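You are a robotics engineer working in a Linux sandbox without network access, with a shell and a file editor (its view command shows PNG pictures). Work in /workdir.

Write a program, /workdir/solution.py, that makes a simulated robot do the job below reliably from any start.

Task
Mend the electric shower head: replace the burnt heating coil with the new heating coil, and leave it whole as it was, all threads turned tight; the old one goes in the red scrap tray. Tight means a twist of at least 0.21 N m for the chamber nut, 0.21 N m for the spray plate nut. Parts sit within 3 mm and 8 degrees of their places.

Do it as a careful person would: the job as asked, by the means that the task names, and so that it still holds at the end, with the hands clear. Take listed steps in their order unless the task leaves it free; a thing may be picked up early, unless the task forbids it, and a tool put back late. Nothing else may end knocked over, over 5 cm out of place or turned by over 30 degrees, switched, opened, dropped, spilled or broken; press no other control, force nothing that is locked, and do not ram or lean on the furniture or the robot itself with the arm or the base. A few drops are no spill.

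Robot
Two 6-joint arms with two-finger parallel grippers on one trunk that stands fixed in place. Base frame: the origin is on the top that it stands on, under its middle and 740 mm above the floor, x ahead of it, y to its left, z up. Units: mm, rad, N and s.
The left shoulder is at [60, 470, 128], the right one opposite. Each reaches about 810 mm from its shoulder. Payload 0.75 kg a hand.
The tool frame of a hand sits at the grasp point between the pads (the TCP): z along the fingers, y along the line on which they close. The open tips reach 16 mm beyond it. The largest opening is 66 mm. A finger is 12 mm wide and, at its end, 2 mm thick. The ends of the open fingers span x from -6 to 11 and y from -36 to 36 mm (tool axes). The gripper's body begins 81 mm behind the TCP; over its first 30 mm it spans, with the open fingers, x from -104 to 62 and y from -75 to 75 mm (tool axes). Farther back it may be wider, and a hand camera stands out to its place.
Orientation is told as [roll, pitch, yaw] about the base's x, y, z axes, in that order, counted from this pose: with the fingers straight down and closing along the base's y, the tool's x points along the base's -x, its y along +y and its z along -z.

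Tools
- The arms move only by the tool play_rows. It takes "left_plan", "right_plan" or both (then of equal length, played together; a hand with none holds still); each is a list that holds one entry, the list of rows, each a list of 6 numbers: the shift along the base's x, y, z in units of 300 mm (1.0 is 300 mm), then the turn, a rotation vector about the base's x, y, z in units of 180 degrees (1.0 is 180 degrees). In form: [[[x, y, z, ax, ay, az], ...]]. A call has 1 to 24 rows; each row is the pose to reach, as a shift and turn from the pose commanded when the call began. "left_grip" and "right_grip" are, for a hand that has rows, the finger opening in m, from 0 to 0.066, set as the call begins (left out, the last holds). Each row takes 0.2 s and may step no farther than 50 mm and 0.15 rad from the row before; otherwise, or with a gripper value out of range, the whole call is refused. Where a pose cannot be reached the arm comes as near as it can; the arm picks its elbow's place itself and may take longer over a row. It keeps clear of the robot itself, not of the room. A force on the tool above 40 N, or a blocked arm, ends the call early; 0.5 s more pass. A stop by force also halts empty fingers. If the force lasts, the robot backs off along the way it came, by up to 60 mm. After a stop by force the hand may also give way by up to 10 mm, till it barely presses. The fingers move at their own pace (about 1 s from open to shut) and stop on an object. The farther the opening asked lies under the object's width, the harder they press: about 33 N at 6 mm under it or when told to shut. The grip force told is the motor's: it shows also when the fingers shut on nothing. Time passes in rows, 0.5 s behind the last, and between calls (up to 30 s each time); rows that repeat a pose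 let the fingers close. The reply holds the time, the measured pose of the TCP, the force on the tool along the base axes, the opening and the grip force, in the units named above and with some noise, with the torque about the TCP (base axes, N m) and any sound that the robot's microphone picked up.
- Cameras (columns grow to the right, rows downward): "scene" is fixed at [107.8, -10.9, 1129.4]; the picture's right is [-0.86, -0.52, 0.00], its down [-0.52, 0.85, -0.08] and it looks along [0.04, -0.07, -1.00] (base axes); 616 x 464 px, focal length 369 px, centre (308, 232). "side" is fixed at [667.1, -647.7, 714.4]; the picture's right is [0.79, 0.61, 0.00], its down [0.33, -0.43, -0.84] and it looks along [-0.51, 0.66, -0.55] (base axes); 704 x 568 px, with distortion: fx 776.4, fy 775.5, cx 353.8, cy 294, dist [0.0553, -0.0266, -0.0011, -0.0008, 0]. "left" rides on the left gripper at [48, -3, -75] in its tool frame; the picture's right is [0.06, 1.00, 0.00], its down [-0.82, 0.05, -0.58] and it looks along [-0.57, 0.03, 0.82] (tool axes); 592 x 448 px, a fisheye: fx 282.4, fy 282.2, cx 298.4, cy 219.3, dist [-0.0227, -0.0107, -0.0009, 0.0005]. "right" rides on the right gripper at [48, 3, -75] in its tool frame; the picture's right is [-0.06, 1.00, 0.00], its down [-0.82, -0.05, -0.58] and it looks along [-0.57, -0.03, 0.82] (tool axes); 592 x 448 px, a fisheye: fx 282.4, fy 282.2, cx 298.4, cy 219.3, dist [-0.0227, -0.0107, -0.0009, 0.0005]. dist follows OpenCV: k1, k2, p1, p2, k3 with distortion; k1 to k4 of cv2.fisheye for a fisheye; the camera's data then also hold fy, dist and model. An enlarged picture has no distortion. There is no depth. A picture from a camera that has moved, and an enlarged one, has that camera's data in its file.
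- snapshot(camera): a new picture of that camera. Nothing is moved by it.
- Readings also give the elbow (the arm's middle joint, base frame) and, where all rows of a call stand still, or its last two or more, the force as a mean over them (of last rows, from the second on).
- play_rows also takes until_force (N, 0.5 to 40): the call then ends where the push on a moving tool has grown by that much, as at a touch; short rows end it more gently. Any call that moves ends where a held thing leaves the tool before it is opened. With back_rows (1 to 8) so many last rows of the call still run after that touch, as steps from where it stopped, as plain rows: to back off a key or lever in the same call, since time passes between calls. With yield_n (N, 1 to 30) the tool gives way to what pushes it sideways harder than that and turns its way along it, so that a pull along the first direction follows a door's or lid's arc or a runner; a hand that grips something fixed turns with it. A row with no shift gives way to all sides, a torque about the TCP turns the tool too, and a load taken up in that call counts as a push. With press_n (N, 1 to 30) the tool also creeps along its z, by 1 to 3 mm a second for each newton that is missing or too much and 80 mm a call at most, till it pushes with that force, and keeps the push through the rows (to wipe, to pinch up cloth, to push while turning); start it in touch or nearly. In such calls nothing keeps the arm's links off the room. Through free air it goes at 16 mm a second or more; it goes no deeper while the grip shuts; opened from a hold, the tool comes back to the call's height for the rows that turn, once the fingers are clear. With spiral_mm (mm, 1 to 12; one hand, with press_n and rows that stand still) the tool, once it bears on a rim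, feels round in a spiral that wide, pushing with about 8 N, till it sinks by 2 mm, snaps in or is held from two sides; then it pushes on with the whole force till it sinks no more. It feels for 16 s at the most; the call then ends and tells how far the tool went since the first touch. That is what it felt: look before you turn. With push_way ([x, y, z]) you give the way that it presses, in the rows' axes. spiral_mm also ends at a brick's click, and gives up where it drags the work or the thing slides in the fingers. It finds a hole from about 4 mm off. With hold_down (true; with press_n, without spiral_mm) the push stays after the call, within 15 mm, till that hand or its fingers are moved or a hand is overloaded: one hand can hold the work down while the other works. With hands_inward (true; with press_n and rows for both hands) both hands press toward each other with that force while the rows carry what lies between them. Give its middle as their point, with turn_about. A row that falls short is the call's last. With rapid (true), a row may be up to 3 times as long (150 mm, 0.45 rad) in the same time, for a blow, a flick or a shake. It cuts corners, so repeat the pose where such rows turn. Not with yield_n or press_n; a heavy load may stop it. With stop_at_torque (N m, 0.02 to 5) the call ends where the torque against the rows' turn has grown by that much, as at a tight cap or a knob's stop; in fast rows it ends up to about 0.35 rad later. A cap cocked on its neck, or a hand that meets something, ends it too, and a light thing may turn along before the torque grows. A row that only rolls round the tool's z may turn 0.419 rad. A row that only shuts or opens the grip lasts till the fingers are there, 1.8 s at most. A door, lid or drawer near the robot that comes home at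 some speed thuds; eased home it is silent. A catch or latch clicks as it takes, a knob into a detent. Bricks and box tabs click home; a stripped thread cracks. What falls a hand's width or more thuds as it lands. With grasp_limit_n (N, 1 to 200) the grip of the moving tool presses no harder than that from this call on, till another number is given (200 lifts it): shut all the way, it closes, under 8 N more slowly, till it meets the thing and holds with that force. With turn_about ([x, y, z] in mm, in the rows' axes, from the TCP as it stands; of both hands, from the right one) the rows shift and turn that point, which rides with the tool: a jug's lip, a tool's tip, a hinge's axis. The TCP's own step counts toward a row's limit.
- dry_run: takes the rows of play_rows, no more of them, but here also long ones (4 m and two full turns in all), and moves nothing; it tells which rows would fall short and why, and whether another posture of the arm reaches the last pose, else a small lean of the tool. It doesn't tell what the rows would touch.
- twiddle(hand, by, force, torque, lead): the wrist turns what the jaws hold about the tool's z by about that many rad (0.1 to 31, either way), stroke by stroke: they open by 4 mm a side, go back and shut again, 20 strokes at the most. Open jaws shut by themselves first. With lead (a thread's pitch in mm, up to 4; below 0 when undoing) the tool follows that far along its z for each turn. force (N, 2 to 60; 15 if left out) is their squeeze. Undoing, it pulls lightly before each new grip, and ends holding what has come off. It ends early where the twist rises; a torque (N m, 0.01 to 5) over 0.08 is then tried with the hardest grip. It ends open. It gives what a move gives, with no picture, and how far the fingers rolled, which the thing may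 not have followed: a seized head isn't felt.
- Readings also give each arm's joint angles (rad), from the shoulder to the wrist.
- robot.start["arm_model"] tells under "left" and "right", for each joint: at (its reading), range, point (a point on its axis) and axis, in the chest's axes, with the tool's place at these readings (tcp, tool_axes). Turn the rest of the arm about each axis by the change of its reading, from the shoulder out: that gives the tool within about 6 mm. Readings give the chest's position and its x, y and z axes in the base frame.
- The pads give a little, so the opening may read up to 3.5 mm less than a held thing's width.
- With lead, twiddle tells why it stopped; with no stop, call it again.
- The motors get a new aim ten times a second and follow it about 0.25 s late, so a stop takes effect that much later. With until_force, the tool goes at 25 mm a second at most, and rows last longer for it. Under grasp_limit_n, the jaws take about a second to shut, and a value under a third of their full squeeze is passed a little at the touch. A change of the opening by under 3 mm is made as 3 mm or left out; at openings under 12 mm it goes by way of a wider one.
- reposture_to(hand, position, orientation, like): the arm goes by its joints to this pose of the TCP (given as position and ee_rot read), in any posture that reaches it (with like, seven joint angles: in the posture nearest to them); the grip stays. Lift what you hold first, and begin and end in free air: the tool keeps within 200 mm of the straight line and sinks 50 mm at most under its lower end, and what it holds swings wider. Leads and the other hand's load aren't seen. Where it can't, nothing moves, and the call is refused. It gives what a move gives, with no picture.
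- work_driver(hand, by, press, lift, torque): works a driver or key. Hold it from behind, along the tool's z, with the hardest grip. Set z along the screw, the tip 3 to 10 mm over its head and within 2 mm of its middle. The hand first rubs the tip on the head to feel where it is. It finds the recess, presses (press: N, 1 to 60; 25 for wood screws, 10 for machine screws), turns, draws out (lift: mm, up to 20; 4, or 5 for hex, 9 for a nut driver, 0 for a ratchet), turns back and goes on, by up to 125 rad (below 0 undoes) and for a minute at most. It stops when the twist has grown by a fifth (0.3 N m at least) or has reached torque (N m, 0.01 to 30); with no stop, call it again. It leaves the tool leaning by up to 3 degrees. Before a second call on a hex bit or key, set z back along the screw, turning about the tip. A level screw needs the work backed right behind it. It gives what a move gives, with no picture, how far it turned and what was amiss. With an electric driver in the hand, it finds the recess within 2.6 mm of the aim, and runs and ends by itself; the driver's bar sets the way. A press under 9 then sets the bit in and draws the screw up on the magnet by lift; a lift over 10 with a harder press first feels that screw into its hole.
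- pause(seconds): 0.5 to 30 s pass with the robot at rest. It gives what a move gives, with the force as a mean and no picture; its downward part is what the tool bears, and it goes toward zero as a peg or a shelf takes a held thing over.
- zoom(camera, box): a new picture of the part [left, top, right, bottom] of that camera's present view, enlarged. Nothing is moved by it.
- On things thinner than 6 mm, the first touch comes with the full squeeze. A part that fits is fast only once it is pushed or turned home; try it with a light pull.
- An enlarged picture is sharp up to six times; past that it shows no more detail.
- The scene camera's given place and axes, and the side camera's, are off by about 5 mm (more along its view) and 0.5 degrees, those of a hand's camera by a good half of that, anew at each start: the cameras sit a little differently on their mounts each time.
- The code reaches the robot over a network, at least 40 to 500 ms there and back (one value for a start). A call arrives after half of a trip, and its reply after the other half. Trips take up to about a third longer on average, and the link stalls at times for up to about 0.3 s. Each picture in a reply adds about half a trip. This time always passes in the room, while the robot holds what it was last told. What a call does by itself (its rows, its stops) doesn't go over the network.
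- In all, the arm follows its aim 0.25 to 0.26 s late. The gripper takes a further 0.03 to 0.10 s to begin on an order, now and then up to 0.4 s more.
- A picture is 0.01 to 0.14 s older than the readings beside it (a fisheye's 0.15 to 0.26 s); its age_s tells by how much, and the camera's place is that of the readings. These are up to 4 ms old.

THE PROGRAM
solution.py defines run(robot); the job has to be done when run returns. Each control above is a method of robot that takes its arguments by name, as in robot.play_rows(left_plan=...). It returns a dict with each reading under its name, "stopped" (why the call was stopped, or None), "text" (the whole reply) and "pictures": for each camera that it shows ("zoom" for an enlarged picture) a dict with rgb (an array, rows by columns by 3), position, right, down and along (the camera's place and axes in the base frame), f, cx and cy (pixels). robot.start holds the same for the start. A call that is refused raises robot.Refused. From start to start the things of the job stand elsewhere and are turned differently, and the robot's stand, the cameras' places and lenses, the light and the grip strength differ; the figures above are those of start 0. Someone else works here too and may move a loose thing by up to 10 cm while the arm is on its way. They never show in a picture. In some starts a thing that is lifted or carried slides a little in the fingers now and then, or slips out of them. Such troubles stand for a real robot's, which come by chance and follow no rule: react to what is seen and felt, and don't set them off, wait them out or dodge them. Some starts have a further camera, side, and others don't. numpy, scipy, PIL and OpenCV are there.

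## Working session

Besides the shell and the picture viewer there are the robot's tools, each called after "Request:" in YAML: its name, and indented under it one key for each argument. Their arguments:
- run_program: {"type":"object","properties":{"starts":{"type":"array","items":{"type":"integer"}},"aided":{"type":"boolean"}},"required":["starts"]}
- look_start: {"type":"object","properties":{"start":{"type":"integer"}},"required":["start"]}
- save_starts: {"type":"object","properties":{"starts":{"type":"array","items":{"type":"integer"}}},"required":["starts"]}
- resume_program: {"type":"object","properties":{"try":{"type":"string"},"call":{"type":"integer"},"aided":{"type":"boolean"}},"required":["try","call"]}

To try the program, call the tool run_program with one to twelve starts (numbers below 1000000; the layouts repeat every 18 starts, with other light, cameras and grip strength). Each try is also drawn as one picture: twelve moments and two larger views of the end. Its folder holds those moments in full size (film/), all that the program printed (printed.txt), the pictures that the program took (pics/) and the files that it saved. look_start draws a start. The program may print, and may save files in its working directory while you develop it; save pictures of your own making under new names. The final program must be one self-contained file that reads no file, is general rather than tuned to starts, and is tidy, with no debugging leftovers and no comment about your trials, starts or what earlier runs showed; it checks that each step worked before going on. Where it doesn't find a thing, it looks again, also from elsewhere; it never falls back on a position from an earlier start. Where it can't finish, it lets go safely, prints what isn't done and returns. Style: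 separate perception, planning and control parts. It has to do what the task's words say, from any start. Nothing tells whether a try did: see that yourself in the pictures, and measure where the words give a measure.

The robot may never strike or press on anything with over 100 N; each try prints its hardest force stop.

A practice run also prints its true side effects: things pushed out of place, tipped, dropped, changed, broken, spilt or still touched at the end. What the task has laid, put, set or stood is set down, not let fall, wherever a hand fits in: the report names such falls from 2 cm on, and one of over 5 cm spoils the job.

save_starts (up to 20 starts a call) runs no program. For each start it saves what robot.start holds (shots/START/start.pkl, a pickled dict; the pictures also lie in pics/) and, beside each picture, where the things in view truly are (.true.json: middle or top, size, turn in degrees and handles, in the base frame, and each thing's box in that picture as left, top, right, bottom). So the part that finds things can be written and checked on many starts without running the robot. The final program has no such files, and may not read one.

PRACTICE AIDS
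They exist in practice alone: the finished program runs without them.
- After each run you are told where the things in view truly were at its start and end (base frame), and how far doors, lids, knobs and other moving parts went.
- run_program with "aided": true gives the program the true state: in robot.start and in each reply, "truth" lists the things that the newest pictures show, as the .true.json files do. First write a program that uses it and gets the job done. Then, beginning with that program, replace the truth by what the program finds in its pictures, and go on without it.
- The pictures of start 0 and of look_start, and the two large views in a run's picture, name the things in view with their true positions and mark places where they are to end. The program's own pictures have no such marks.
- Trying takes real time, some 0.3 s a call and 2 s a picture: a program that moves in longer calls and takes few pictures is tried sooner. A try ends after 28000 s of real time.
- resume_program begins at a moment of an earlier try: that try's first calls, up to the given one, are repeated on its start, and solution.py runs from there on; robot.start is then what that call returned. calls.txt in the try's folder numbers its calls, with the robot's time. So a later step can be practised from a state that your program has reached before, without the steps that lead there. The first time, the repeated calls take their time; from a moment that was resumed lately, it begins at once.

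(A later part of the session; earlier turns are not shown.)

```bash
cd /workdir; cat src/10_geometry.py src/20_holes.py
```

```text
import cv2
import numpy as np
from scipy import ndimage
from scipy.optimize import least_squares
from scipy.spatial import cKDTree

# =============================================================================
# Geometry (mm, rad; base frame unless told otherwise)
# =============================================================================

UP = np.array([0.0, 0.0, 1.0])
FINGERS_DOWN = np.diag([-1.0, 1.0, -1.0])


class Trouble(Exception):
    """A step has failed in a way that its caller has to deal with."""


def norm(v):
    return float(np.linalg.norm(v))


def unit(v):
    return np.asarray(v, float) / max(norm(v), 1e-12)


def wrap(angle, period=2 * np.pi):
    return (angle + period / 2) % period - period / 2


def at_height(xy, z):
    return np.array([xy[0], xy[1], z], float)


def heading(angle):
    return np.array([np.cos(angle), np.sin(angle), 0.0])


def bearing(v):
    return float(np.arctan2(v[1], v[0]))


def turn(vector):
    """Rotation matrix of a rotation vector."""
    return cv2.Rodrigues(np.array(vector, float))[0]


def turn_vector(matrix):
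    """Rotation vector of a rotation matrix."""
    skew = np.array([matrix[2, 1] - matrix[1, 2], matrix[0, 2] - matrix[2, 0], matrix[1, 0] - matrix[0, 1]]) / 2
    angle = np.arctan2(norm(skew), (np.trace(matrix) - 1) / 2)
    return unit(skew) * angle if angle < 3 else cv2.Rodrigues(matrix)[0].ravel()


def turn_onto(a, b):
    """The least rotation that takes direction a to direction b."""
    return turn(unit(np.cross(a, b)) * angle_between(a, b))


def angle_between(a, b):
    return float(np.arctan2(norm(np.cross(a, b)), np.dot(a, b)))


def orthonormal(matrix):
    u, _, v = np.linalg.svd(np.array(matrix, float))
    return u @ v


class Pose:
    """A rigid placement: origin p and axes R (as columns)."""

    def __init__(self, p, R=np.eye(3)):
        self.p, self.R = np.array(p, float), np.array(R, float)

    def __mul__(self, other):
        return Pose(self.R @ other.p + self.p, self.R @ other.R)

    def inverse(self):
        return Pose(-self.R.T @ self.p, self.R.T)

    def apply(self, points):
        return np.asarray(points) @ self.R.T + self.p

    def shifted(self, shift):
        return Pose(self.p + shift, self.R)

    def towards(self, other, share):
        swing = turn_vector(other.R @ self.R.T)
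        return Pose(self.p + share * (other.p - self.p), turn(share * swing) @ self.R)

    @property
    def axis(self):
        return self.R[:, 2]


def tool_axes(yaw, pitch=0.0, roll=0.0):
    """Tool axes: turned by yaw from fingers-down, fingers raised forward by pitch, rolled about them."""
    return turn(UP * yaw) @ turn([0, -pitch, 0]) @ FINGERS_DOWN @ turn(UP * roll)


class Kinematics:
    """The joint chain of one arm. In both arms, the first and last joint count anticlockwise from above."""

    JOINTS = [0, 1, 3, 4, 5, 6]

    def __init__(self, model, chest):
        self.home = Pose(np.array(model["tcp"]) + chest, orthonormal(model["tool_axes"]).T)
        self.points = np.array(model["point"])[self.JOINTS] + chest
        axes = np.array([unit(a) for a in np.array(model["axis"])[self.JOINTS]])
        forearm = self.points[4] - self.points[3]
        self.signs = np.sign([axes[0] @ UP, 1, 1, axes[3] @ forearm, 1, -axes[5] @ self.home.axis])
        self.axes = axes * self.signs[:, None]
        self.zero = self.angles(model["at"])
        self.limits = np.sort(np.array(model["range"])[self.JOINTS] * self.signs[:, None])

    def angles(self, told):
        """The six joint angles among the seven that the robot tells."""
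        return np.array(told)[self.JOINTS] * self.signs

    def chain(self, q):
        """The tool's pose, and each joint's point and axis."""
        R, t = np.eye(3), np.zeros(3)
        points, axes = np.empty((6, 3)), np.empty((6, 3))
        for i in range(6):
            points[i], axes[i] = R @ self.points[i] + t, R @ self.axes[i]
            R = R @ turn(self.axes[i] * (q[i] - self.zero[i]))
            t = points[i] - R @ self.points[i]
        return Pose(t, R) * self.home, points, axes

    def forward(self, q):
        return self.chain(q)[0]

    def jacobian(self, q):
        pose, points, axes = self.chain(q)
        return pose, np.vstack([np.cross(axes, pose.p - points).T, axes.T])

    def inverse(self, goal, seed):
        """Joint angles near the seed that give the pose, or None."""
        q = np.array(seed, float)
        weights = np.array([1, 1, 1, 300, 300, 300.0])
        for _ in range(60):
            pose, jacobian = self.jacobian(q)
            error = np.r_[goal.p - pose.p, turn_vector(goal.R @ pose.R.T)] * weights
            if np.abs(error).max() < 1e-3:
                return q
            jacobian = jacobian * weights[:, None]
            step = np.linalg.solve(jacobian.T @ jacobian + np.eye(6), jacobian.T @ error)
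            q += step / max(1.0, np.abs(step).max() / 0.4)
            q[2] = max(q[2], 0.2)
        return None

    def allows(self, q, margin=0.06):
        """Whether the joints are within their ranges and the elbow is clearly bent."""
        return (q is not None and q[2] > 0.25 + margin
                and bool(np.all((q > self.limits[:, 0] + margin) & (q < self.limits[:, 1] - margin))))


class View:
    """A picture with its lens and the camera's pose (x right, y down, z along the view)."""

    def __init__(self, picture):
        self.rgb = np.ascontiguousarray(picture["rgb"], np.uint8)
        self.pose = Pose(picture["position"], orthonormal([picture["right"], picture["down"], picture["along"]]).T)
        self.focal = np.array([picture["f"], picture.get("fy", picture["f"])], float)
        self.centre = np.array([picture["cx"], picture["cy"]], float) - 0.5
        self.model = picture.get("model")
        self.dist = np.array(picture.get("dist", []), float)
        self.size = np.array(self.rgb.shape[1::-1])
        self.tool = None  # for a hand's camera: the tool's true pose

    def _fisheye_gain(self, theta):
        return 1 + sum(k * theta ** (2 * i + 2) for i, k in enumerate(self.dist))

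    def project_local(self, points):
        points = np.asarray(points, float)
        if self.model == "fisheye":
            radius = np.hypot(points[..., :1], points[..., 1:2]) + 1e-12
            theta = np.arctan2(radius, points[..., 2:])
            flat = points[..., :2] * theta * self._fisheye_gain(np.minimum(theta, 1.4)) / radius
        else:
            flat = points[..., :2] / np.maximum(points[..., 2:], 1e-3)
            if self.dist.size:
                square = np.minimum((flat ** 2).sum(-1, keepdims=True), 1.0)
                flat = flat * (1 + self.dist[0] * square + self.dist[1] * square ** 2)
        return flat * self.focal + self.centre

    def project(self, points):
        return self.project_local((np.asarray(points, float) - self.pose.p) @ self.pose.R)

    def rays(self, pixels):
        flat = (np.asarray(pixels, float) - self.centre) / self.focal
        radius = np.linalg.norm(flat, axis=-1, keepdims=True) + 1e-12
        if self.model == "fisheye":
            theta = radius
            for _ in range(6):
                theta = radius / self._fisheye_gain(theta)
        else:
            gain = 1 + self.dist[0] * radius ** 2 + self.dist[1] * radius ** 4 if self.dist.size else 1
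            theta = np.arctan(radius / gain)
        return np.concatenate([flat * np.sin(theta) / radius, np.cos(theta)], -1) @ self.pose.R.T

    def on_level(self, pixels, z):
        """Where the pixels' rays meet the level plane at height z."""
        rays = self.rays(pixels)
        return self.pose.p + rays * (z - self.pose.p[2]) / np.minimum(rays[..., 2:], -1e-3)

    def shows(self, pixels, margin=2):
        return np.all((pixels >= margin) & (pixels <= self.size - 1 - margin), axis=-1)

    def scale_at(self, point):
        """Pixels per mm at a point."""
        ray = np.asarray(point) - self.pose.p
        across = unit(np.cross(ray, self.pose.R[:, 1]))
        return norm(self.project(point + across) - self.project(point))

    def box_round(self, centre, radius):
        """The part of the picture that holds a ball, as zoom takes it."""
        pixel, half = self.project(centre), radius * self.scale_at(centre)
        low = np.clip(pixel - half, 0, self.size - 20)
        high = np.clip(pixel + half, low + 19, self.size - 1)
        return [float(v) for v in (*low, *high)]


# =============================================================================
# Perception: the spray plate's holes, and the arms' calibration on them
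# =============================================================================

PLATE_TOP = 105.0
HOLE_RINGS = np.array([27.05, 35.33, 43.65])
HOLES = np.array([radius * heading(2 * np.pi * k / count)
                  for radius, count in zip(HOLE_RINGS, (20, 28, 36)) for k in range(count)])


def find_dark_dots(view, size):
    """Centres of dark dots, under size pixels wide, on a light ground."""
    grey = cv2.cvtColor(view.rgb, cv2.COLOR_RGB2GRAY)
    size = int(size) | 1
    ground = cv2.morphologyEx(grey, cv2.MORPH_CLOSE, cv2.getStructuringElement(cv2.MORPH_ELLIPSE, (size, size)))
    depth = 1 - grey / np.maximum(ground, 1.0)
    count, labels, stats, _ = cv2.connectedComponentsWithStats(((depth > 0.14) & (ground > 90)).astype(np.uint8))
    kept = [i for i in range(1, count) if max(stats[i, 2:4]) < size]
    if not kept:
        return np.empty((0, 2))
    weights = np.maximum(depth - 0.05, 0)
    return np.array(ndimage.center_of_mass(weights, ndimage.grey_dilation(labels, 3), kept))[:, ::-1]


def find_plate_holes(view, guess, reach):
    """The plate's face near a guessed pose: its pose, and the holes matched (model points, pixels); or None."""
    dots = find_dark_dots(view, max(7, 4.5 * view.scale_at(guess.p)))
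    rays = view.rays(dots)

    def on_face(face):
        along = np.dot(face.p - view.pose.p, face.axis) / (rays @ face.axis)
        return face.inverse().apply(view.pose.p + rays * along[:, None])[:, :2]

    def ring_error(radii):
        return radii - HOLE_RINGS[np.abs(radii[..., None] - HOLE_RINGS).argmin(-1)]

    def varied(face, x):
        return Pose(face.p + x[:3], turn(x[3:]) @ face.R)

    near = np.linalg.norm(on_face(guess), axis=1) < reach + 50
    dots, rays = dots[near], rays[near]
    if len(dots) < 30:
        return None
    steps = np.arange(-reach, reach + 1, 1.5)
    centres = np.stack(np.meshgrid(steps, steps), -1).reshape(-1, 2)
    radii = np.linalg.norm(on_face(guess)[None] - centres[:, None], axis=2)
    votes = [(np.exp(-ring_error(radii / scale) ** 2 / 2).sum(1), scale) for scale in np.arange(0.88, 1.13, 0.03)]
    score, scale = max(votes, key=lambda vote: vote[0].max())
    centre = guess.apply(np.r_[centres[score.argmax()], 0])
    face = Pose(view.pose.p + (centre - view.pose.p) / scale, guess.R)
    units = [1, 1, 1, 0.01, 0.01, 0.01]
    for softness in (1.0, 0.3):
        fit = least_squares(lambda x: np.r_[ring_error(np.linalg.norm(on_face(varied(face, x)), axis=1)), x[3:]],
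                            np.zeros(6), loss="cauchy", f_scale=softness, x_scale=units, max_nfev=25)
        face = varied(face, fit.x)
    tree, flat = cKDTree(HOLES[:, :2]), on_face(face)
    spin = min(np.radians(np.arange(-45, 45, 0.5)),
               key=lambda a: np.minimum(tree.query(flat @ turn(UP * a)[:2, :2])[0], 2).sum())
    face = Pose(face.p, face.R @ turn(UP * spin))
    for tolerance in (1.5, 0.7):
        miss, index = tree.query(on_face(face))
        good = miss < tolerance
        if good.sum() < 30:
            return None
        points, pixels = HOLES[index[good]], dots[good]
        fit = least_squares(lambda x: (view.project(varied(face, x).apply(points)) - pixels).ravel(),
                            np.zeros(6), loss="soft_l1", f_scale=0.3, x_scale=units, max_nfev=25)
        face = varied(face, fit.x)
    return face, points, pixels


class Calibration:
    """How an arm truly stands: joint offsets, shift of its foot, and its camera's seat on the hand."""

    SPREAD = np.r_[0.03, 0.008, 0.008, 0.05, 0.05, 0.04, [2.5] * 3, [0.006] * 3, [3.0] * 3]

    def __init__(self, kinematics, mount):
        self.kinematics, self.told_mount = kinematics, mount
        self.errors = np.zeros(15)
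        self.sightings = []

    @property
    def mount(self):
        return Pose(self.told_mount.p + self.errors[12:], turn(self.errors[9:12]) @ self.told_mount.R)

    def tool(self, q):
        """The tool's true pose at these readings."""
        return self.kinematics.forward(q + self.errors[:6]).shifted(self.errors[6:9])

    def joints(self, tool, seed):
        """The readings at which the tool truly has this pose, or None."""
        q = self.kinematics.inverse(tool.shifted(-self.errors[6:9]), seed + self.errors[:6])
        return None if q is None else q - self.errors[:6]

    def refit(self, plate, plate_spread):
        """Fit the errors to all sightings of the level plate; gives its pose and the worst view's misfit."""
        yaw = bearing(plate.R[:, 0])

        def face_of(x):
            return Pose(plate.p + np.r_[x[15:17], 0], turn(UP * (yaw + x[17])))

        def misfits(x):
            self.errors = x[:15]
            for q, view, points, pixels in self.sightings:
                local = ((self.tool(q) * self.mount).inverse() * face_of(x)).apply(points)
                yield (view.project_local(local) - pixels).ravel() * norm(local.mean(0)) / view.focal[0]

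        spread = np.r_[self.SPREAD, plate_spread, plate_spread, 0.3]
        fit = least_squares(lambda x: np.concatenate([0.5 * x / spread, *misfits(x)]),
                            np.r_[self.errors, 0, 0, 0], x_scale=spread, max_nfev=15)
        return face_of(fit.x), max(float(np.sqrt(np.mean(m ** 2))) for m in misfits(fit.x))
```

```bash
cd /workdir; cat src/50_arm.py
```

```text
# =============================================================================
# Control: one arm
# =============================================================================

OPEN = 66.0
LATTICE = np.mgrid[-1:1:13j, -1:1:13j, -1:1:13j].reshape(3, -1).T


class Arm:
    """Moves a hand to true poses, allowing for the calibration and for the joints' friction."""

    # Reading less aim of each joint after it has moved forward, and backward; refined as the arm works.
    SLACK = np.array([[-2, 4, 4, -2, -6, -2], [2, 21, 18, 2, 1, 2]]) / 1000
    SLACK_DRIFT = np.array([18, 25, 20, 10, 12, 12]) / 1000
    FIRST_TRAIL = np.array([0, 4, 11, 0, -10, 0]) / 1000
    STIFFNESS = np.array([43, 175, 175, 10, 37, 9]) * 1e3  # N mm / rad
    REST = 4  # rows that the joints need to creep to their place

    def __init__(self, robot, side):
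        start = robot.start
        self.robot, self.side = robot, side
        self.kinematics = Kinematics(start["arm_model"][side], np.array(start["chest position"]))
        self.shoulder = self.kinematics.points[1]
        self.slack = self.SLACK.copy()
        self._read(start)
        self.aim = self._joints_at(Pose(self.kinematics.forward(self.q - self.FIRST_TRAIL).p, FINGERS_DOWN), self.q)
        self.lens = View(start["pictures"][side])
        self.calibration = Calibration(self.kinematics, self.kinematics.home.inverse() * self.lens.pose)

    def _read(self, reply):
        roll, pitch, yaw = reply[self.side + "_ee_rot"]
        told = Pose(reply[self.side + "_position"],
                    turn([0, 0, yaw]) @ turn([0, pitch, 0]) @ turn([roll, 0, 0]) @ FINGERS_DOWN)
        self.q = self._joints_at(told, self.kinematics.angles(reply[self.side + "_joint angles"]))
        self.width = reply[self.side + "_width"]
        self.twist = float(np.dot(reply[self.side + "_ft_torque"], told.axis))
        self.reply = reply

    def _joints_at(self, told, seed):
        q = self.kinematics.inverse(told, seed)
        return q if q is not None and np.abs(q - seed).max() < 0.08 else seed

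    @property
    def pose(self):
        return self.calibration.tool(self.q)

    def facing(self, point):
        """The yaw at which the hand faces away from its shoulder."""
        return bearing(np.asarray(point)[:2] - self.shoulder[:2])

    def posture(self, goal, wrist):
        """Joint readings for a pose, with the wrist bent down (1) or up (-1); None if out of reach."""
        facing = self.facing(goal.p - 200 * goal.axis)
        q = self.calibration.joints(goal, np.array([facing, -0.2, 2.0, 0, 0.9 * wrist, 0]))
        return q if self.kinematics.allows(q) and abs(q[3]) < 1.5 else None

    # --- pictures

    def look(self, box=None):
        """A picture of the hand's camera, or of a part of it enlarged, with the camera's true pose."""
        if box is None:
            view = View(self.robot.snapshot(camera=self.side)["pictures"][self.side])
        else:
            view = View(self.robot.zoom(camera=self.side, box=box)["pictures"]["zoom"])
        self.q = view.q = self._joints_at(view.pose * self.calibration.told_mount.inverse(), self.q)
        view.tool, view.opening = self.pose, self.width
        view.pose = view.tool * self.calibration.mount
        return view

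    def look_at(self, centre, radius):
        """An enlarged picture of a ball."""
        self.lens.pose = self.pose * self.calibration.mount
        return self.look(self.lens.box_round(centre, radius))

    # --- rows

    def play(self, aims, grip=None, **options):
        """Play joint aims as rows; tells whether all of them ran."""
        for first in range(0, len(aims), 24):
            origin, rows = self.kinematics.forward(self.aim), []
            for aim in aims[first:first + 24]:
                pose = self.kinematics.forward(aim)
                rows.append([*map(float, (pose.p - origin.p) / 300),
                             *map(float, turn_vector(pose.R @ origin.R.T) / np.pi)])
            options[self.side + "_plan"] = [rows]
            if grip is not None:
                options[self.side + "_grip"] = float(np.clip(grip, 0, OPEN)) / 1000
            self._read(self.robot.play_rows(**options))
            self.aim = aim
            if self.reply["stopped"] or "out of reach" in self.reply["text"]:
                self.aim = self.q - self.slack.mean(0)
                return False
        return True

    def reposture(self, q):
        """Go by the joints to these aims; afterwards the command is known exactly."""
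        pose = self.kinematics.forward(q)
        R = pose.R @ FINGERS_DOWN
        angles = [np.arctan2(R[2, 1], R[2, 2]), -np.arcsin(R[2, 0]), np.arctan2(R[1, 0], R[0, 0])]
        self._read(self.robot.reposture_to(hand=self.side, position=[float(v) for v in pose.p],
                                           orientation=[float(v) for v in angles],
                                           like=[float(v) for v in np.insert(q * self.kinematics.signs, 2, 0)]))
        self.aim = np.array(q)

    def _learn_slack(self, ways):
        """Take in how far the joints trail after they were driven forward (1), backward (-1) or not (0)."""
        trail, width = self.q - self.aim, self.SLACK[1] - self.SLACK[0]
        low = np.where(ways == 0, np.clip(self.slack[0], trail - 1.6 * width, trail), trail - width * (ways < 0))
        high = np.where(ways == 0, np.clip(self.slack[1], trail, trail + 1.6 * width), trail + width * (ways > 0))
        self.slack = np.clip([low, high], self.SLACK - self.SLACK_DRIFT, self.SLACK + self.SLACK_DRIFT)

    # --- moves

    def path(self, poses, pace, start=None):
        """Joint readings along straight lines through the poses, pace mm apart; None if out of reach."""
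        q = self.q if start is None else start
        origin, path = self.calibration.tool(q), [q]
        for goal in poses:
            swing = norm(turn_vector(goal.R @ origin.R.T))
            count = int(np.ceil(max(norm(goal.p - origin.p) / pace, swing / min(0.11, pace / 80), 1)))
            for k in range(1, count + 1):
                q = self.calibration.joints(origin.towards(goal, k / count), q)
                if not self.kinematics.allows(q, 0.02 if k == count else -0.04) or np.abs(q - path[-1]).max() > 0.6:
                    return None
                path.append(q)
            origin = goal
        return path

    def follow(self, path, grip=None, rest=False, touching=False, **options):
        """Run along joint readings, each joint's aim leading it by its slack."""
        trail, aims = path[0] - self.aim, []
        for before, after in zip(path, path[1:]):
            trail = np.clip(trail - 6 * (after - before), *self.slack)
            aims.append(after - trail)
        done = self.play(aims + aims[-1:] * (self.REST * rest), grip, **options)
        if done and rest and not touching:
            ways = (trail <= self.slack[0]) * 1 - (trail >= self.slack[1])
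            self._learn_slack(np.where(np.abs(path[-1] - path[max(-4, -len(path))]) > 0.006, ways, 0))
        return done

    def move(self, *poses, pace=25.0, **options):
        """Go along straight lines through the poses; tells whether nothing cut the move short."""
        path = self.path(poses, pace)
        if path is None:
            raise Trouble(f"the {self.side} hand can't reach {poses[-1].p.round()}")
        return self.follow(path, **options)

    def swing(self, q, **options):
        """Go by the joints to these readings."""
        here, there = self.pose, self.calibration.tool(q)
        count = max(norm(there.p - here.p) / 28, norm(turn_vector(there.R @ here.R.T)) / 0.1,
                    np.abs(q - self.q)[:5].max() / 0.11, 1)
        return self.follow(list(np.linspace(self.q, q, int(np.ceil(count)) + 1)), **options)

    def settle(self, goal, across=0.5, height=1.0, tilt=0.025, tries=6, point=np.zeros(3)):
        """Correct the pose until a point of the tool frame is where the goal has it."""
        for attempt in range(tries + 1):
            miss = goal.apply(point) - self.pose.apply(point)
            lean = angle_between(self.pose.axis, goal.axis)
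            if norm(miss[:2]) < across and abs(miss[2]) < height and lean < tilt:
                return True
            if attempt == tries:
                return False
            if norm(miss) > 8 or lean > tilt:
                self.move(goal, pace=8, rest=True)
            else:
                self.nudge(goal, point, across / height)

    def nudge(self, goal, point=np.zeros(3), height_weight=0.5, touching=False, **options):
        """A small, exact step. The aim is only shifted, never turned: the arm takes turns inexactly."""
        pose, jacobian = self.kinematics.jacobian(self.q + self.calibration.errors[:6])
        levers = jacobian[:3] + np.cross(jacobian[3:].T, pose.R @ point).T
        per_shift = np.linalg.inv(jacobian)[:, :3]
        miss = goal.apply(point) - self.pose.apply(point)
        lean = turn_vector(turn_onto(pose.axis, goal.axis))
        across_tool = np.eye(3) - np.outer(pose.axis, pose.axis)

        def steps_of(shifts):
            aims = self.aim + shifts @ per_shift.T
            return np.clip(self.q, aims + self.slack[0], aims + self.slack[1]) - self.q

        shift = miss
        for spread in (9.0, 3.0, 1.0, 0.3):
            shifts = shift + spread * LATTICE
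            steps = steps_of(shifts)
            cost = ((((steps @ levers.T - miss) * [1, 1, height_weight]) ** 2).sum(1)
                    + (((steps @ jacobian[3:].T @ across_tool - lean) * 20) ** 2).sum(1) + 1e-3 * (shifts ** 2).sum(1))
            shift = shifts[cost.argmin()]
        aim = self._joints_at(self.kinematics.forward(self.aim).shifted(shift), self.aim + per_shift @ shift)
        before = self.q
        done = self.play([aim] * (1 + self.REST), **options)
        if done and not touching:
            moved = self.q - before
            self._learn_slack(np.where(np.abs(moved) > 0.002, np.sign(moved), 0))
        return done

    def roll(self, to, step=0.4, hold=0, **options):
        """Turn the last joint alone to an aim."""
        count = max(1, int(np.ceil(abs(to - self.aim[5]) / step)))
        angles = [*np.linspace(self.aim[5], to, count + 1)[1:], *[to] * hold]
        return self.play([np.r_[self.aim[:5], angle] for angle in angles], **options)

    def bear_down(self, force, start=None):
        """Press straight down (pull up, if negative) with about this force on what the hand holds or touches."""
        q = self.q if start is None else start
        aim = q - self.slack.mean(0) - self.kinematics.jacobian(q)[1][2] * force / self.STIFFNESS
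        aim[[0, 3, 5]] = self.aim[[0, 3, 5]]
        count = 2 + int(norm(self.kinematics.forward(aim).p - self.kinematics.forward(self.aim).p) / 10)
        return self.play([*np.linspace(self.aim, aim, count + 1)[1:], aim])

    def grip(self, opening, force=None):
        """Set the fingers' opening with the hand at rest."""
        options = {} if force is None else {"grasp_limit_n": float(force)}
        self.play([self.aim], opening, **options)
        for _ in range(4):
            before = self.width
            if abs(before - opening) < 1.5:
                break
            self.play([self.aim] * 2)
            if abs(self.width - before) < 0.3:
                break
        return self.width
```

```bash
cd /workdir; cat exp/dev.py exp/common.py exp/flow.py exp/e14.py
```

```text
# ---- development logging
import pickle as _pk, time as _time, traceback as _tb, os as _os, io as _io, base64 as _b64, zlib as _zl
np.set_printoptions(suppress=True, precision=2, linewidth=220)
STATE_B64 = None
VIEWS = {}; TAG = ['']
_look = Arm.look
def _logged_look(self, box=None):
    v = _look(self, box)
    VIEWS[REC.n] = dict(tag=TAG[0], side=self.side, zoom=box is not None, pose=(v.pose.p, v.pose.R), tool=(v.tool.p, v.tool.R), opening=v.opening,
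                        truth={k: t for k, t in REC.truth.items() if t['n'] == REC.n})
    return v
Arm.look = _logged_look
class _Rec:
    def __init__(s, robot):
        s._r = robot; s.start = robot.start; s.Refused = robot.Refused; s.log = []; s.n = 0; s.f = open('trace.txt', 'w'); s.truth = {}; s.t = robot.start.get('time_s', 0)
        s._truth(robot.start)
    def _truth(s, r):
        for t in r.get('truth') or []: s.truth[t['name']] = dict(t, n=s.n)
    def say(s, *a):
        print(f'[{s.n} {s.t:.0f}s]', *[round(x, 3) if isinstance(x, float) else x for x in a], file=s.f, flush=True)
    def __getattr__(s, name):
        if name.startswith('__'): raise AttributeError(name)
        def f(**kw):
            try:
                r = getattr(s._r, name)(**kw)
            except s.Refused as e:
                s.say('  <%s> REFUSED' % name, str(e)[:300]); raise
            s.n += 1; s._truth(r); s.t = r.get('time_s', s.t)
            pics = {k: {a: b for a, b in p.items() if a != 'rgb'} for k, p in r.get('pictures', {}).items()}
            s.log.append((s.n, name, kw, {**{k: v for k, v in r.items() if k != 'pictures'}, 'pictures': pics}))
            x = [l for l in r['text'].split('\n') if l and not l.startswith(('left_', 'right_', 'chest', 'time_s', 'left joints', 'right joints', 'taken', 'stops so far')) and 'it has an f' not in l]
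            if x or r['stopped']: s.say('  <%s>' % name, r['stopped'] or '', x)
            return r
        return f
    def dump(s):
        _pk.dump(VIEWS, open('views.pkl', 'wb'))
        _pk.dump(dict(log=s.log, start={k: v for k, v in s.start.items() if k != 'pictures'}), open('log.pkl', 'wb'))
class _P(_pk.Pickler):
    def persistent_id(s, o):
        if o is REC: return 'REC'
        if isinstance(o, type) and globals().get(o.__name__) is o and o.__module__ == Pose.__module__: return 'cls:' + o.__name__
        if isinstance(o, np.ndarray) and o.size > 150000: return 'none'
class _U(_pk.Unpickler):
    def persistent_load(s, i):
        return REC if i == 'REC' else None if i == 'none' else globals()[i[4:]]
def stash(label, obj):
    with open(f'state_{REC.n:04d}_{label}.pkl', 'wb') as f: _P(f).dump((REC.n, REC.truth, obj))
    say('== stash', label)
def restore():
    REC.n, truth, obj = _U(_io.BytesIO(_zl.decompress(_b64.b64decode(STATE_B64)))).load()
    REC.truth = {**truth, **REC.truth}
    return obj
def run(robot):
    global say, REC
    REC = _Rec(robot); say = REC.say
    try:
        experiment(REC)
    except Exception:
        say(_tb.format_exc()[-700:]); print(_tb.format_exc().strip().split('\n')[-1])
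    finally:
        REC.dump()


def park(arm):
    p=arm.pose.p; f=arm.facing(p)
    arm.move(Pose(at_height(arm.shoulder+280*heading(f),330),tool_axes(f/2)),pace=35)
    arm.move(Pose(at_height(arm.shoulder+250*heading(0),330),tool_axes(0)),pace=35)
def survey(arm, plate, spread):
    """calibration views"""
    cal=arm.calibration
    sg=1 if arm.side=='left' else -1
    for back, z, yaw, pitch, lean in [(20,190,0,0,0),(0,170,2.2,0,0),(0,170,-2.2,0,0),(0,175,0,0.3,0),(20,175,0,-0.2,0),(0,175,0,0,0.3),(0,175,0,0,-0.2)]:
        f=arm.facing(plate.p)
        far=max(0,norm(plate.p[:2]-arm.shoulder[:2])-back-500)
        p=at_height(plate.p-(back+far)*heading(f),z)
        R=turn(heading(f)*lean*-sg)@tool_axes(arm.facing(p),pitch)
        if abs(arm.aim[5])>1: arm.roll(0)
        if not yaw or abs(arm.pose.p[2]-z)>8: 
            if not cal.sightings: arm.move(Pose(at_height(p,260),R),pace=35)
            arm.move(Pose(p,R))
        if yaw: arm.roll(yaw)
        arm.play([arm.aim])
        view=arm.look()
        found=find_plate_holes(view,plate,30)
        if not found: say('no holes'); continue
        face,points,pixels=found
        cal.sightings.append((view.q,view,points,pixels))
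        plate,worst=cal.refit(plate,spread)
        say(len(points),face.p,plate.p,'%.2f'%worst,np.degrees(cal.errors[:6]),cal.errors[6:9],np.degrees(cal.errors[9:12]),cal.errors[12:])
    return plate
def goto(arm,goal,pace=25,**kw):
    arm.move(goal,pace=pace); n=REC.n; e0=arm.pose.p-goal.p
    ok=arm.settle(goal,**kw)
    say('goto',goal.p,'first',e0,'then',arm.pose.p-goal.p,'tilt %.2f'%np.degrees(angle_between(arm.pose.axis,goal.axis)),ok,REC.n-n,'slack',(arm.slack*1000).round().ravel())
def tr(*names):
    for n,t in REC.truth.items():
        if any(k in n for k in names): say('   truth',n,t.get('centre'),t.get('yaw'),t.get('tilt'),t['size'],t.get('foot_top_z'))
def rd(arm):
    r=arm.reply; s=arm.side
    return (arm.pose.p, 'w',arm.width,'F',np.array(r.get(s+'_mean force') or r[s+'_force']),'T',np.array(r[s+'_ft_torque']),'q6 %.3f'%arm.q[5], 'lean %.2f'%np.degrees(angle_between(arm.pose.axis,-UP)))
def t1(name):
    t=REC.truth.get(name); return t and (t.get('centre'),t.get('yaw'),t.get('tilt'),t.get('foot_top_z'),REC.n-t.get('n',0))
def tall():
    for n,t in REC.truth.items():
        if REC.n-t.get('n',0)<3 and not any(k in n for k in('leaflet','tray','board')): say('   truth',n,{k:v for k,v in t.items() if k not in('name','n','box')})
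def photos(arm,c,r=60,heights=(75,),zoom=True):
    for back,dz,pitch in [(0,heights[0],0),(70,heights[0]-10,0.25),(-45,heights[0]+15,0)]:
        f=arm.facing(c); p=c-back*heading(f)+UP*dz
        arm.move(Pose(p,tool_axes(f,pitch))); arm.play([arm.aim]); v=arm.look()
        if zoom: arm.look(v.box_round(c,r))
        say('photo',c,back)
def carry(arm,goal,top):
    p=arm.pose
    arm.move(Pose(at_height(p.p,top),p.R),pace=8)
    arm.move(Pose(at_height(goal.p,top),goal.R),pace=25)
    arm.move(goal.shifted(UP*10),pace=15)
    arm.settle(goal.shifted(UP*10),across=1,height=2,tries=2)
    arm.move(goal,pace=4)

def tag(t): TAG[0]=t
def over(arm,p,z,roll=0.0,pitch=0.0): return Pose(at_height(p,z),tool_axes(arm.facing(p),pitch,-roll))
def T(name): return REC.truth[name]
def txy(name): return at_height(T(name)['centre'],0) if name in REC.truth else body()[0]
def body():
    t=T('shower head body'); b=np.radians(t['yaw']+90); return at_height(t['centre'],0)-23*heading(b), wrap(b)
def sb(): c,b=body(); t=T('shower head body'); return 'body %s %.0f tilt %s z %s (%d old)'%(c[:2].round(1),np.degrees(b),t['tilt'],t['foot_top_z'][0],REC.n-t['n'])
def unwind(arm):
    if abs(arm.aim[5])>1.2: arm.roll(0)
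def ready(arm,toward=None,z=300):
    p=arm.pose.p; f=arm.facing(p); g=0 if toward is None else arm.facing(toward)
    if p[2]<200: arm.move(Pose(at_height(p,200),arm.pose.R),pace=15)
    unwind(arm)
    arm.move(over(arm,arm.shoulder+240*heading(f),z),pace=35)
    q=arm.q.copy(); q[0]=g; arm.swing(q,rest=True)
def hover(arm,goal,top,**kw):
    p=arm.pose
    way=[Pose(at_height(p.p,max(top,p.p[2])),p.R),Pose(at_height(goal.p,max(top,goal.p[2])),goal.R)]
    if way[0].p[2]>p.p[2]+1: arm.move(way[0],pace=12)
    arm.move(way[1],pace=30)
    arm.move(goal,pace=12,rest=True,**kw)
def reach(arm,goal,pace=8,**kw):
    n=REC.n; ok0=arm.move(goal,pace=pace,rest=True); e0=arm.pose.p-goal.p; ok=arm.settle(goal,**kw)
    say('  reach',goal.p,e0,arm.pose.p-goal.p,ok0,ok,REC.n-n)
def relocate(M,c,b,site,b1):
    th=wrap(b1-b); r0=-th/2
    hover(M,over(M,c,165,r0),200); reach(M,over(M,c,135.5,r0),across=0.8,height=1.5); M.grip(0,200)
    p=M.pose; M.move(p.shifted(UP*10),pace=4,rest=True)
    a0,a1=bearing(c),bearing(site)
    way=[Pose(at_height((norm(c)+s*(norm(site)-norm(c)))*heading(a0+s*(a1-a0)),145),turn(UP*th*s)@p.R) for s in np.linspace(0,1,7)[1:]]
    M.move(*way,pace=9,rest=True); say('carried',*rd(M),sb())
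    M.settle(way[-1],across=1.5,height=3,tries=2)
    M.move(way[-1].shifted(-UP*10.5),pace=3,rest=True,touching=True); M.grip(66)
    M.move(way[-1].shifted(UP*50),pace=10); unwind(M); M.play([M.aim]*3); tag('site'); M.look(); say('set',sb())
def hold_pipe(P,c,b):
    R=tool_axes(b+np.pi,np.radians(60)); goal=Pose(at_height(c+96*heading(b),36),R)
    pre=goal.shifted(UP*70+25*heading(b)); q=P.posture(pre,-1)
    ok=P.swing(q); say('swung',ok,P.q,q)
    P.move(goal.shifted(UP*25),pace=12,rest=True); tag('pipe'); P.look()
    reach(P,goal,across=2,height=2,tries=3); P.grip(0,200); P.look(); say('pipe held',*rd(P),P.q,sb())
def leave_pipe(P,b,c):
    P.grip(66); P.move(P.pose.shifted(UP*70+25*heading(b)),pace=12)
    P.swing(P.posture(over(P,P.shoulder+240*heading(P.facing(c)),300),1),rest=True)
def undo(W,P,name,z,n):
    tag('nut '+name); c=txy(name)
    hover(W,over(W,c,168),200); W.look_at(at_height(c,z-8),60); c=txy(name)
    W.roll(-2.8); reach(W,over(W,c,z,-2.8),across=0.6,height=1.2)
    for k in range(n):
        W.grip(0,200); p0=W.pose.p
        if k==0:
            out=[]; q0=W.q[5]
            for d in [0.04]*6+[0.08]*5:
                W.roll(W.aim[5]+d); out.append('%.0f/%.2f/%.0f'%((W.aim-W.q)[5]*1000,W.twist,T('shower head body')['yaw']))
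            say('breakaway',' '.join(out),W.width)
        ok=W.roll(2.8); say('stroke',ok,p0,*rd(W),T(name)['foot_top_z'][0],sb())
        if k==n-1: break
        W.grip(44); W.roll(-2.8,hold=2); W.settle(over(W,txy(name),z,-2.8),across=1.2,height=2,tries=2)
    W.grip(44); W.roll(0,hold=2); W.settle(over(W,txy(name),z+6,0),across=0.7,height=1.2,tries=4)
def take_off(W,name,z,top,force,go=True):
    tag('on head '+name); c=txy(name)
    if go:
        hover(W,over(W,c,168),200); W.look_at(at_height(c,z-8),65); c=txy(name); reach(W,over(W,c,z),across=0.7,height=1.2)
    W.grip(0,force); p=W.pose; say('hold',name,*rd(W))
    W.move(p.shifted(UP*18),pace=4,rest=True); tag('lifted '+name); W.look(); say('lifted',sb(),t1(name))
    if T('shower head body')['foot_top_z'][0]>2 or T('shower head body')['tilt']>3:
        W.move(p,pace=4); raise Trouble('not free')
    W.move(Pose(at_height(p.p,top),p.R),pace=8,rest=True); tag('in hand '+name); W.look_at(W.pose.p-UP*12,45); say('up',sb(),t1(name))
def put_down(W,name,spot,z,top):
    hover(W,over(W,spot,z+16),top); W.move(over(W,spot,z-0.5),pace=4,rest=True,touching=True); say('put',*rd(W))
    W.grip(66); W.move(over(W,spot,z+50),pace=10,rest=True); tag('table '+name); W.look_at(at_height(spot,z-10),65); say(t1(name))
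def pull_coil(W,P,c):
    tag('coil'); W.look_at(at_height(c,90),65); ready(W,c)
    u=heading(W.facing(c)); goal=Pose(at_height(c-6*u,117),tool_axes(W.facing(c),np.radians(82)))
    ok=W.swing(W.posture(goal.shifted(UP*75-10*u),-1)); W.move(goal.shifted(UP*35),pace=12,rest=True); reach(W,goal,across=1.5,height=2,tries=3)
    tag('stud held'); W.grip(0,200); W.look(); say('stud held',*rd(W),W.q,sb())
    c=txy('burnt heating coil'); u=heading(P.facing(c)); goal=over(P,c,62,0,np.radians(30))
    pre=goal.shifted(-u*45+UP*55); ok=P.move(pre.shifted(UP*20),pace=25); P.move(pre,pace=10,rest=True); tag('coil pre'); P.look_at(at_height(c,60),55)
    reach(P,over(P,txy('burnt heating coil'),62,0,np.radians(30)),across=1,height=1.5); P.grip(0,200); say('coil held',*rd(P),P.q,sb())
    qw,qp,z0=W.q.copy(),P.q.copy(),P.pose.p[2]
    for F in (4,7,10,13,16,19,22,25,28):
        a=W.bear_down(F+4,qw); b=P.bear_down(-F,qp)
        say('pull',F,a,b,'W',W.pose.p,np.array(P.reply[W.side+'_force']),'P',P.pose.p,np.array(P.reply[P.side+'_force']),sb(),t1('burnt heating coil'))
        if not (a and b) or P.pose.p[2]-z0>9: break
    P.move(Pose(at_height(c,z0+18),goal.R),pace=5,touching=True); W.bear_down(0,qw); W.grip(66); say('relaxed',P.pose.p,W.pose.p,sb(),t1('burnt heating coil'))
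    u=heading(W.facing(c)); W.move(W.pose.shifted(-u*40+UP*10),W.pose.shifted(-u*50+UP*80),pace=15)
    W.swing(W.posture(over(W,W.shoulder+240*u,300),1),rest=True)
    P.move(Pose(at_height(txy('burnt heating coil'),185),goal.R),pace=7,rest=True); tag('in hand old'); P.look(); say('out',*rd(P),sb(),t1('burnt heating coil'))
def to_tray(P):
    t=txy('red scrap tray'); pitch=np.radians(25)
    hover(P,over(P,t,60,0,pitch),185); P.move(over(P,t,42,0,pitch),pace=4,rest=True,touching=True); say('tray',*rd(P),P.q)
    P.grip(66); P.move(over(P,t,120,0,pitch),pace=10,rest=True); tag('tray'); P.look(); say(t1('burnt heating coil'))
PARTS=[('spray plate nut',135.5,175,18,15),('spray plate',123.5,180,33,20),('spreader bowl',107.5,205,61,20),('chamber nut',91,170,18,15),('heating chamber',74,200,52,15)]

def pick(A,name,z,force,top,roll=0.0):
    c=txy(name); hover(A,over(A,c,z+45,roll),top); tag('table '+name); A.look_at(at_height(c,z-10),65); c=txy(name)
    reach(A,over(A,c,z,roll),across=0.6,height=1.0); A.grip(0,force); p=A.pose
    mouth=p.inverse().apply(at_height(txy(name),T(name)['foot_top_z'][0]))
    A.move(Pose(at_height(p.p,z+25),p.R),pace=8,rest=True); tag('in hand '+name); A.look_at(A.pose.p-UP*12,45); say('picked',name,A.width,mouth)
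    return mouth
def at_mouth(A,mouth,p,R): return Pose(p-R@mouth,R)
RING=[(0,0),(1,0),(-0.5,0.87),(-0.5,-0.87),(1,1.7),(-2,0),(1,-1.7),(2,0),(-1,1.7),(-1,-1.7)]
def enter(A,name,mouth,c,level,depth,R,first=()):
    for k,o in enumerate([*first,*RING]):
        p=c+[o[0],o[1],0]
        ok=A.settle(at_mouth(A,mouth,at_height(p,level+3),R),across=0.5,height=1.5,tries=4,point=mouth); m0=A.pose.apply(mouth)
        A.nudge(at_mouth(A,mouth,at_height(p,level-depth),R),mouth,touching=True); m=A.pose.apply(mouth)
        say('peck',o,ok,m0-c,m-c,t1(name),sb())
        if m[2]<level-depth/2: return True
        A.move(at_mouth(A,mouth,at_height(p,level+9),R),pace=5,rest=True)
    raise Trouble('no way in')
def put_on(A,name,mouth,home,roll=0.0,step=False,first=(),release=True):
    c=body()[0]; R=over(A,c,0,roll).R
    top=128+mouth[2]+22
    hover(A,at_mouth(A,mouth,at_height(c,140),R).shifted(0),top+5); tag('over '+name); A.look(); c=body()[0]
    enter(A,name,mouth,c,128,6,R,first)
    if step:
        A.move(at_mouth(A,mouth,at_height(c,92),R),pace=6,rest=True); say('at step',A.pose.apply(mouth)-c,t1(name))
        enter(A,name,mouth,c,83,6,R)
    ok=A.move(at_mouth(A,mouth,at_height(c,home-3),R),pace=5,rest=True,touching=True); say('down',ok,A.pose.apply(mouth)-c,*rd(A),t1(name),sb())
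    if release:
        A.grip(66); A.move(over(A,c,168,roll),pace=10,rest=True); tag('on head '+name); A.look_at(at_height(c,max(80,home+10)),65); say('on',t1(name),sb())
def do_up(W,name,z):
    for k in range(10):
        if k: W.grip(0,200)
        else: W.bear_down(5)
        p0=W.pose.p; ok=W.roll(-2.8,stop_at_torque=0.1); say('stroke',ok,p0,*rd(W),t1(name),sb())
        if not ok: break
        if k==0: W.bear_down(0)
        W.grip(44); W.roll(2.8,hold=2); W.settle(over(W,txy(name),z,2.8),across=1.2,height=2,tries=2)
    W.grip(44); W.roll(1,hold=2); W.settle(over(W,txy(name),z,1),across=1,height=1.5,tries=2); W.grip(0,200); out=[]; q0=W.q[5]
    for k in range(24):
        W.roll(W.aim[5]-0.05,hold=1); out.append('%.0f/%.0f/%.2f/%.0f/%.0f'%((W.q[5]-q0)*1000,(W.aim-W.q)[5]*1000,W.twist,T(name)['yaw'],T('shower head body')['yaw']))
        if abs(W.twist)>0.36: break
    say('tight',' '.join(out),t1(name),sb()); W.roll(W.q[5]); W.grip(50); W.move(over(W,txy(name),168,W.q[5]),pace=10,rest=True); unwind(W)
    tag('on head '+name); W.look_at(at_height(txy(name),z-8),65); say(t1(name),sb())

def experiment(robot):
    L=Arm(robot,'left'); Rr=Arm(robot,'right'); ready(Rr,None,330); ready(L,None,330)
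    robot.snapshot(camera='scene')
    t=T('spray plate'); plate=Pose(at_height(t['centre'],PLATE_TOP),turn(UP*np.radians(t['yaw'])))
    W,P=(L,Rr) if T('red scrap tray')['centre'][1]<0 else (Rr,L); sg=1 if W is L else -1
    tag('survey'); plate=survey(L,plate,0.3); c=at_height(plate.p,0)
    L.move(over(L,c-40*heading(L.facing(c)),240),rest=True); tag('pipe bearing'); L.look()
    c0,b0=body(); site=np.array([np.clip(c[0],160,195),10*sg,0]); b=P.facing(site)+np.pi
    relocate(L,c,b0,site,b); ready(L,site); tag('overview'); L.look()
    t=T('spray plate'); plate=Pose(at_height(t['centre'],PLATE_TOP),turn(UP*np.radians(t['yaw'])))
    ready(Rr,site); tag('survey'); survey(Rr,plate,0.5); ready(Rr,site); tag('overview'); Rr.look()
    n=np.array(T('new heating coil')['centre']); tag('new coil')
    hover(P,over(P,n-20*heading(P.facing(n)),120),200); P.look_at(n,50); P.roll(1.6,hold=2); P.look_at(n,50); P.roll(-1.6,hold=2); P.look_at(n,50); ready(P,site)
    if norm(n[:2]-site[:2])<180 and n[2]<20: say('coil in the way?')
    c,b=body(); hold_pipe(P,c,b)
    spots=[np.array([x,y*sg,0.]) for x,y in [(215,310),(95,255),(215,195),(120,360-0),(105,135)]]; spots[3]=np.array([250,110*sg,0.])
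    stash('held',(W,P,spots,c0,b0))
    for (name,z,top,down,force),spot in zip(PARTS,spots):
        nut='nut' in name
        if nut: undo(W,P,name,z,8 if z>100 else 7)
        take_off(W,name,z,top,force,not nut); put_down(W,name,spot,down,top); stash('off',(W,P,spots,c0,b0))
    c,b=body(); hover(W,over(W,c,168),200)
    stash('coil',(W,P,spots,c0,b0))
    leave_pipe(P,b,c); pull_coil(W,P,txy('burnt heating coil')); to_tray(P)
    ready(P,site); c,b=body(); hover(P,over(P,c,168),200); tag('bare'); P.look_at(at_height(c,80),70); P.roll(1.6,hold=2); P.look_at(at_height(c,80),70); P.roll(0)
    ready(P,site); stash('bare',(W,P,spots,c0,b0))
    name='new heating coil'; mouth=pick(P,name,T(name)['foot_top_z'][1]+7,20,200)
    put_on(P,name,mouth,27,step=True,first=[(2.5,0),(1.7,0)],release=False); c=body()[0]
    P.grip(50); z=T(name)['foot_top_z'][1]+16; P.move(over(P,c,z+10),pace=6,rest=True); P.grip(19); reach(P,over(P,body()[0],z+2),across=1,height=1.5); q=P.q.copy()
    for F in (6,10,14,18,22,26,30):
        ok=P.bear_down(F,q); say('push',F,ok,*rd(P),t1(name))
        if 'click' in P.reply['text'] or not ok: break
    P.bear_down(0); P.grip(50); P.move(over(P,c,168),pace=10,rest=True); tag('on head '+name); P.look_at(at_height(c,80),65)
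    ready(P,site); c,b=body(); hold_pipe(P,c,b); stash('new',(W,P,spots,c0,b0))
    for name,z,top,down,force in PARTS[::-1]:
        nut='nut' in name; home={'heating chamber':22,'chamber nut':78,'spreader bowl':46,'spray plate':90,'spray plate nut':122}[name]
        mouth=pick(W,name,down+0.5,33 if nut else force,200)
        if nut: W.move(Pose(at_height(W.pose.p,170),W.pose.R),pace=15); W.roll(2.8)
        put_on(W,name,mouth,home,2.8*nut,step=name=='chamber nut',first=[(2.5,0),(1.7,0)],release=not nut)
        if nut: do_up(W,name,z)
        stash('on',(W,P,spots,c0,b0))
    c,b=body(); ready(W,site); leave_pipe(P,b,c); ready(Rr,None); relocate(L,c,b,c0,b0); ready(L,None)
```

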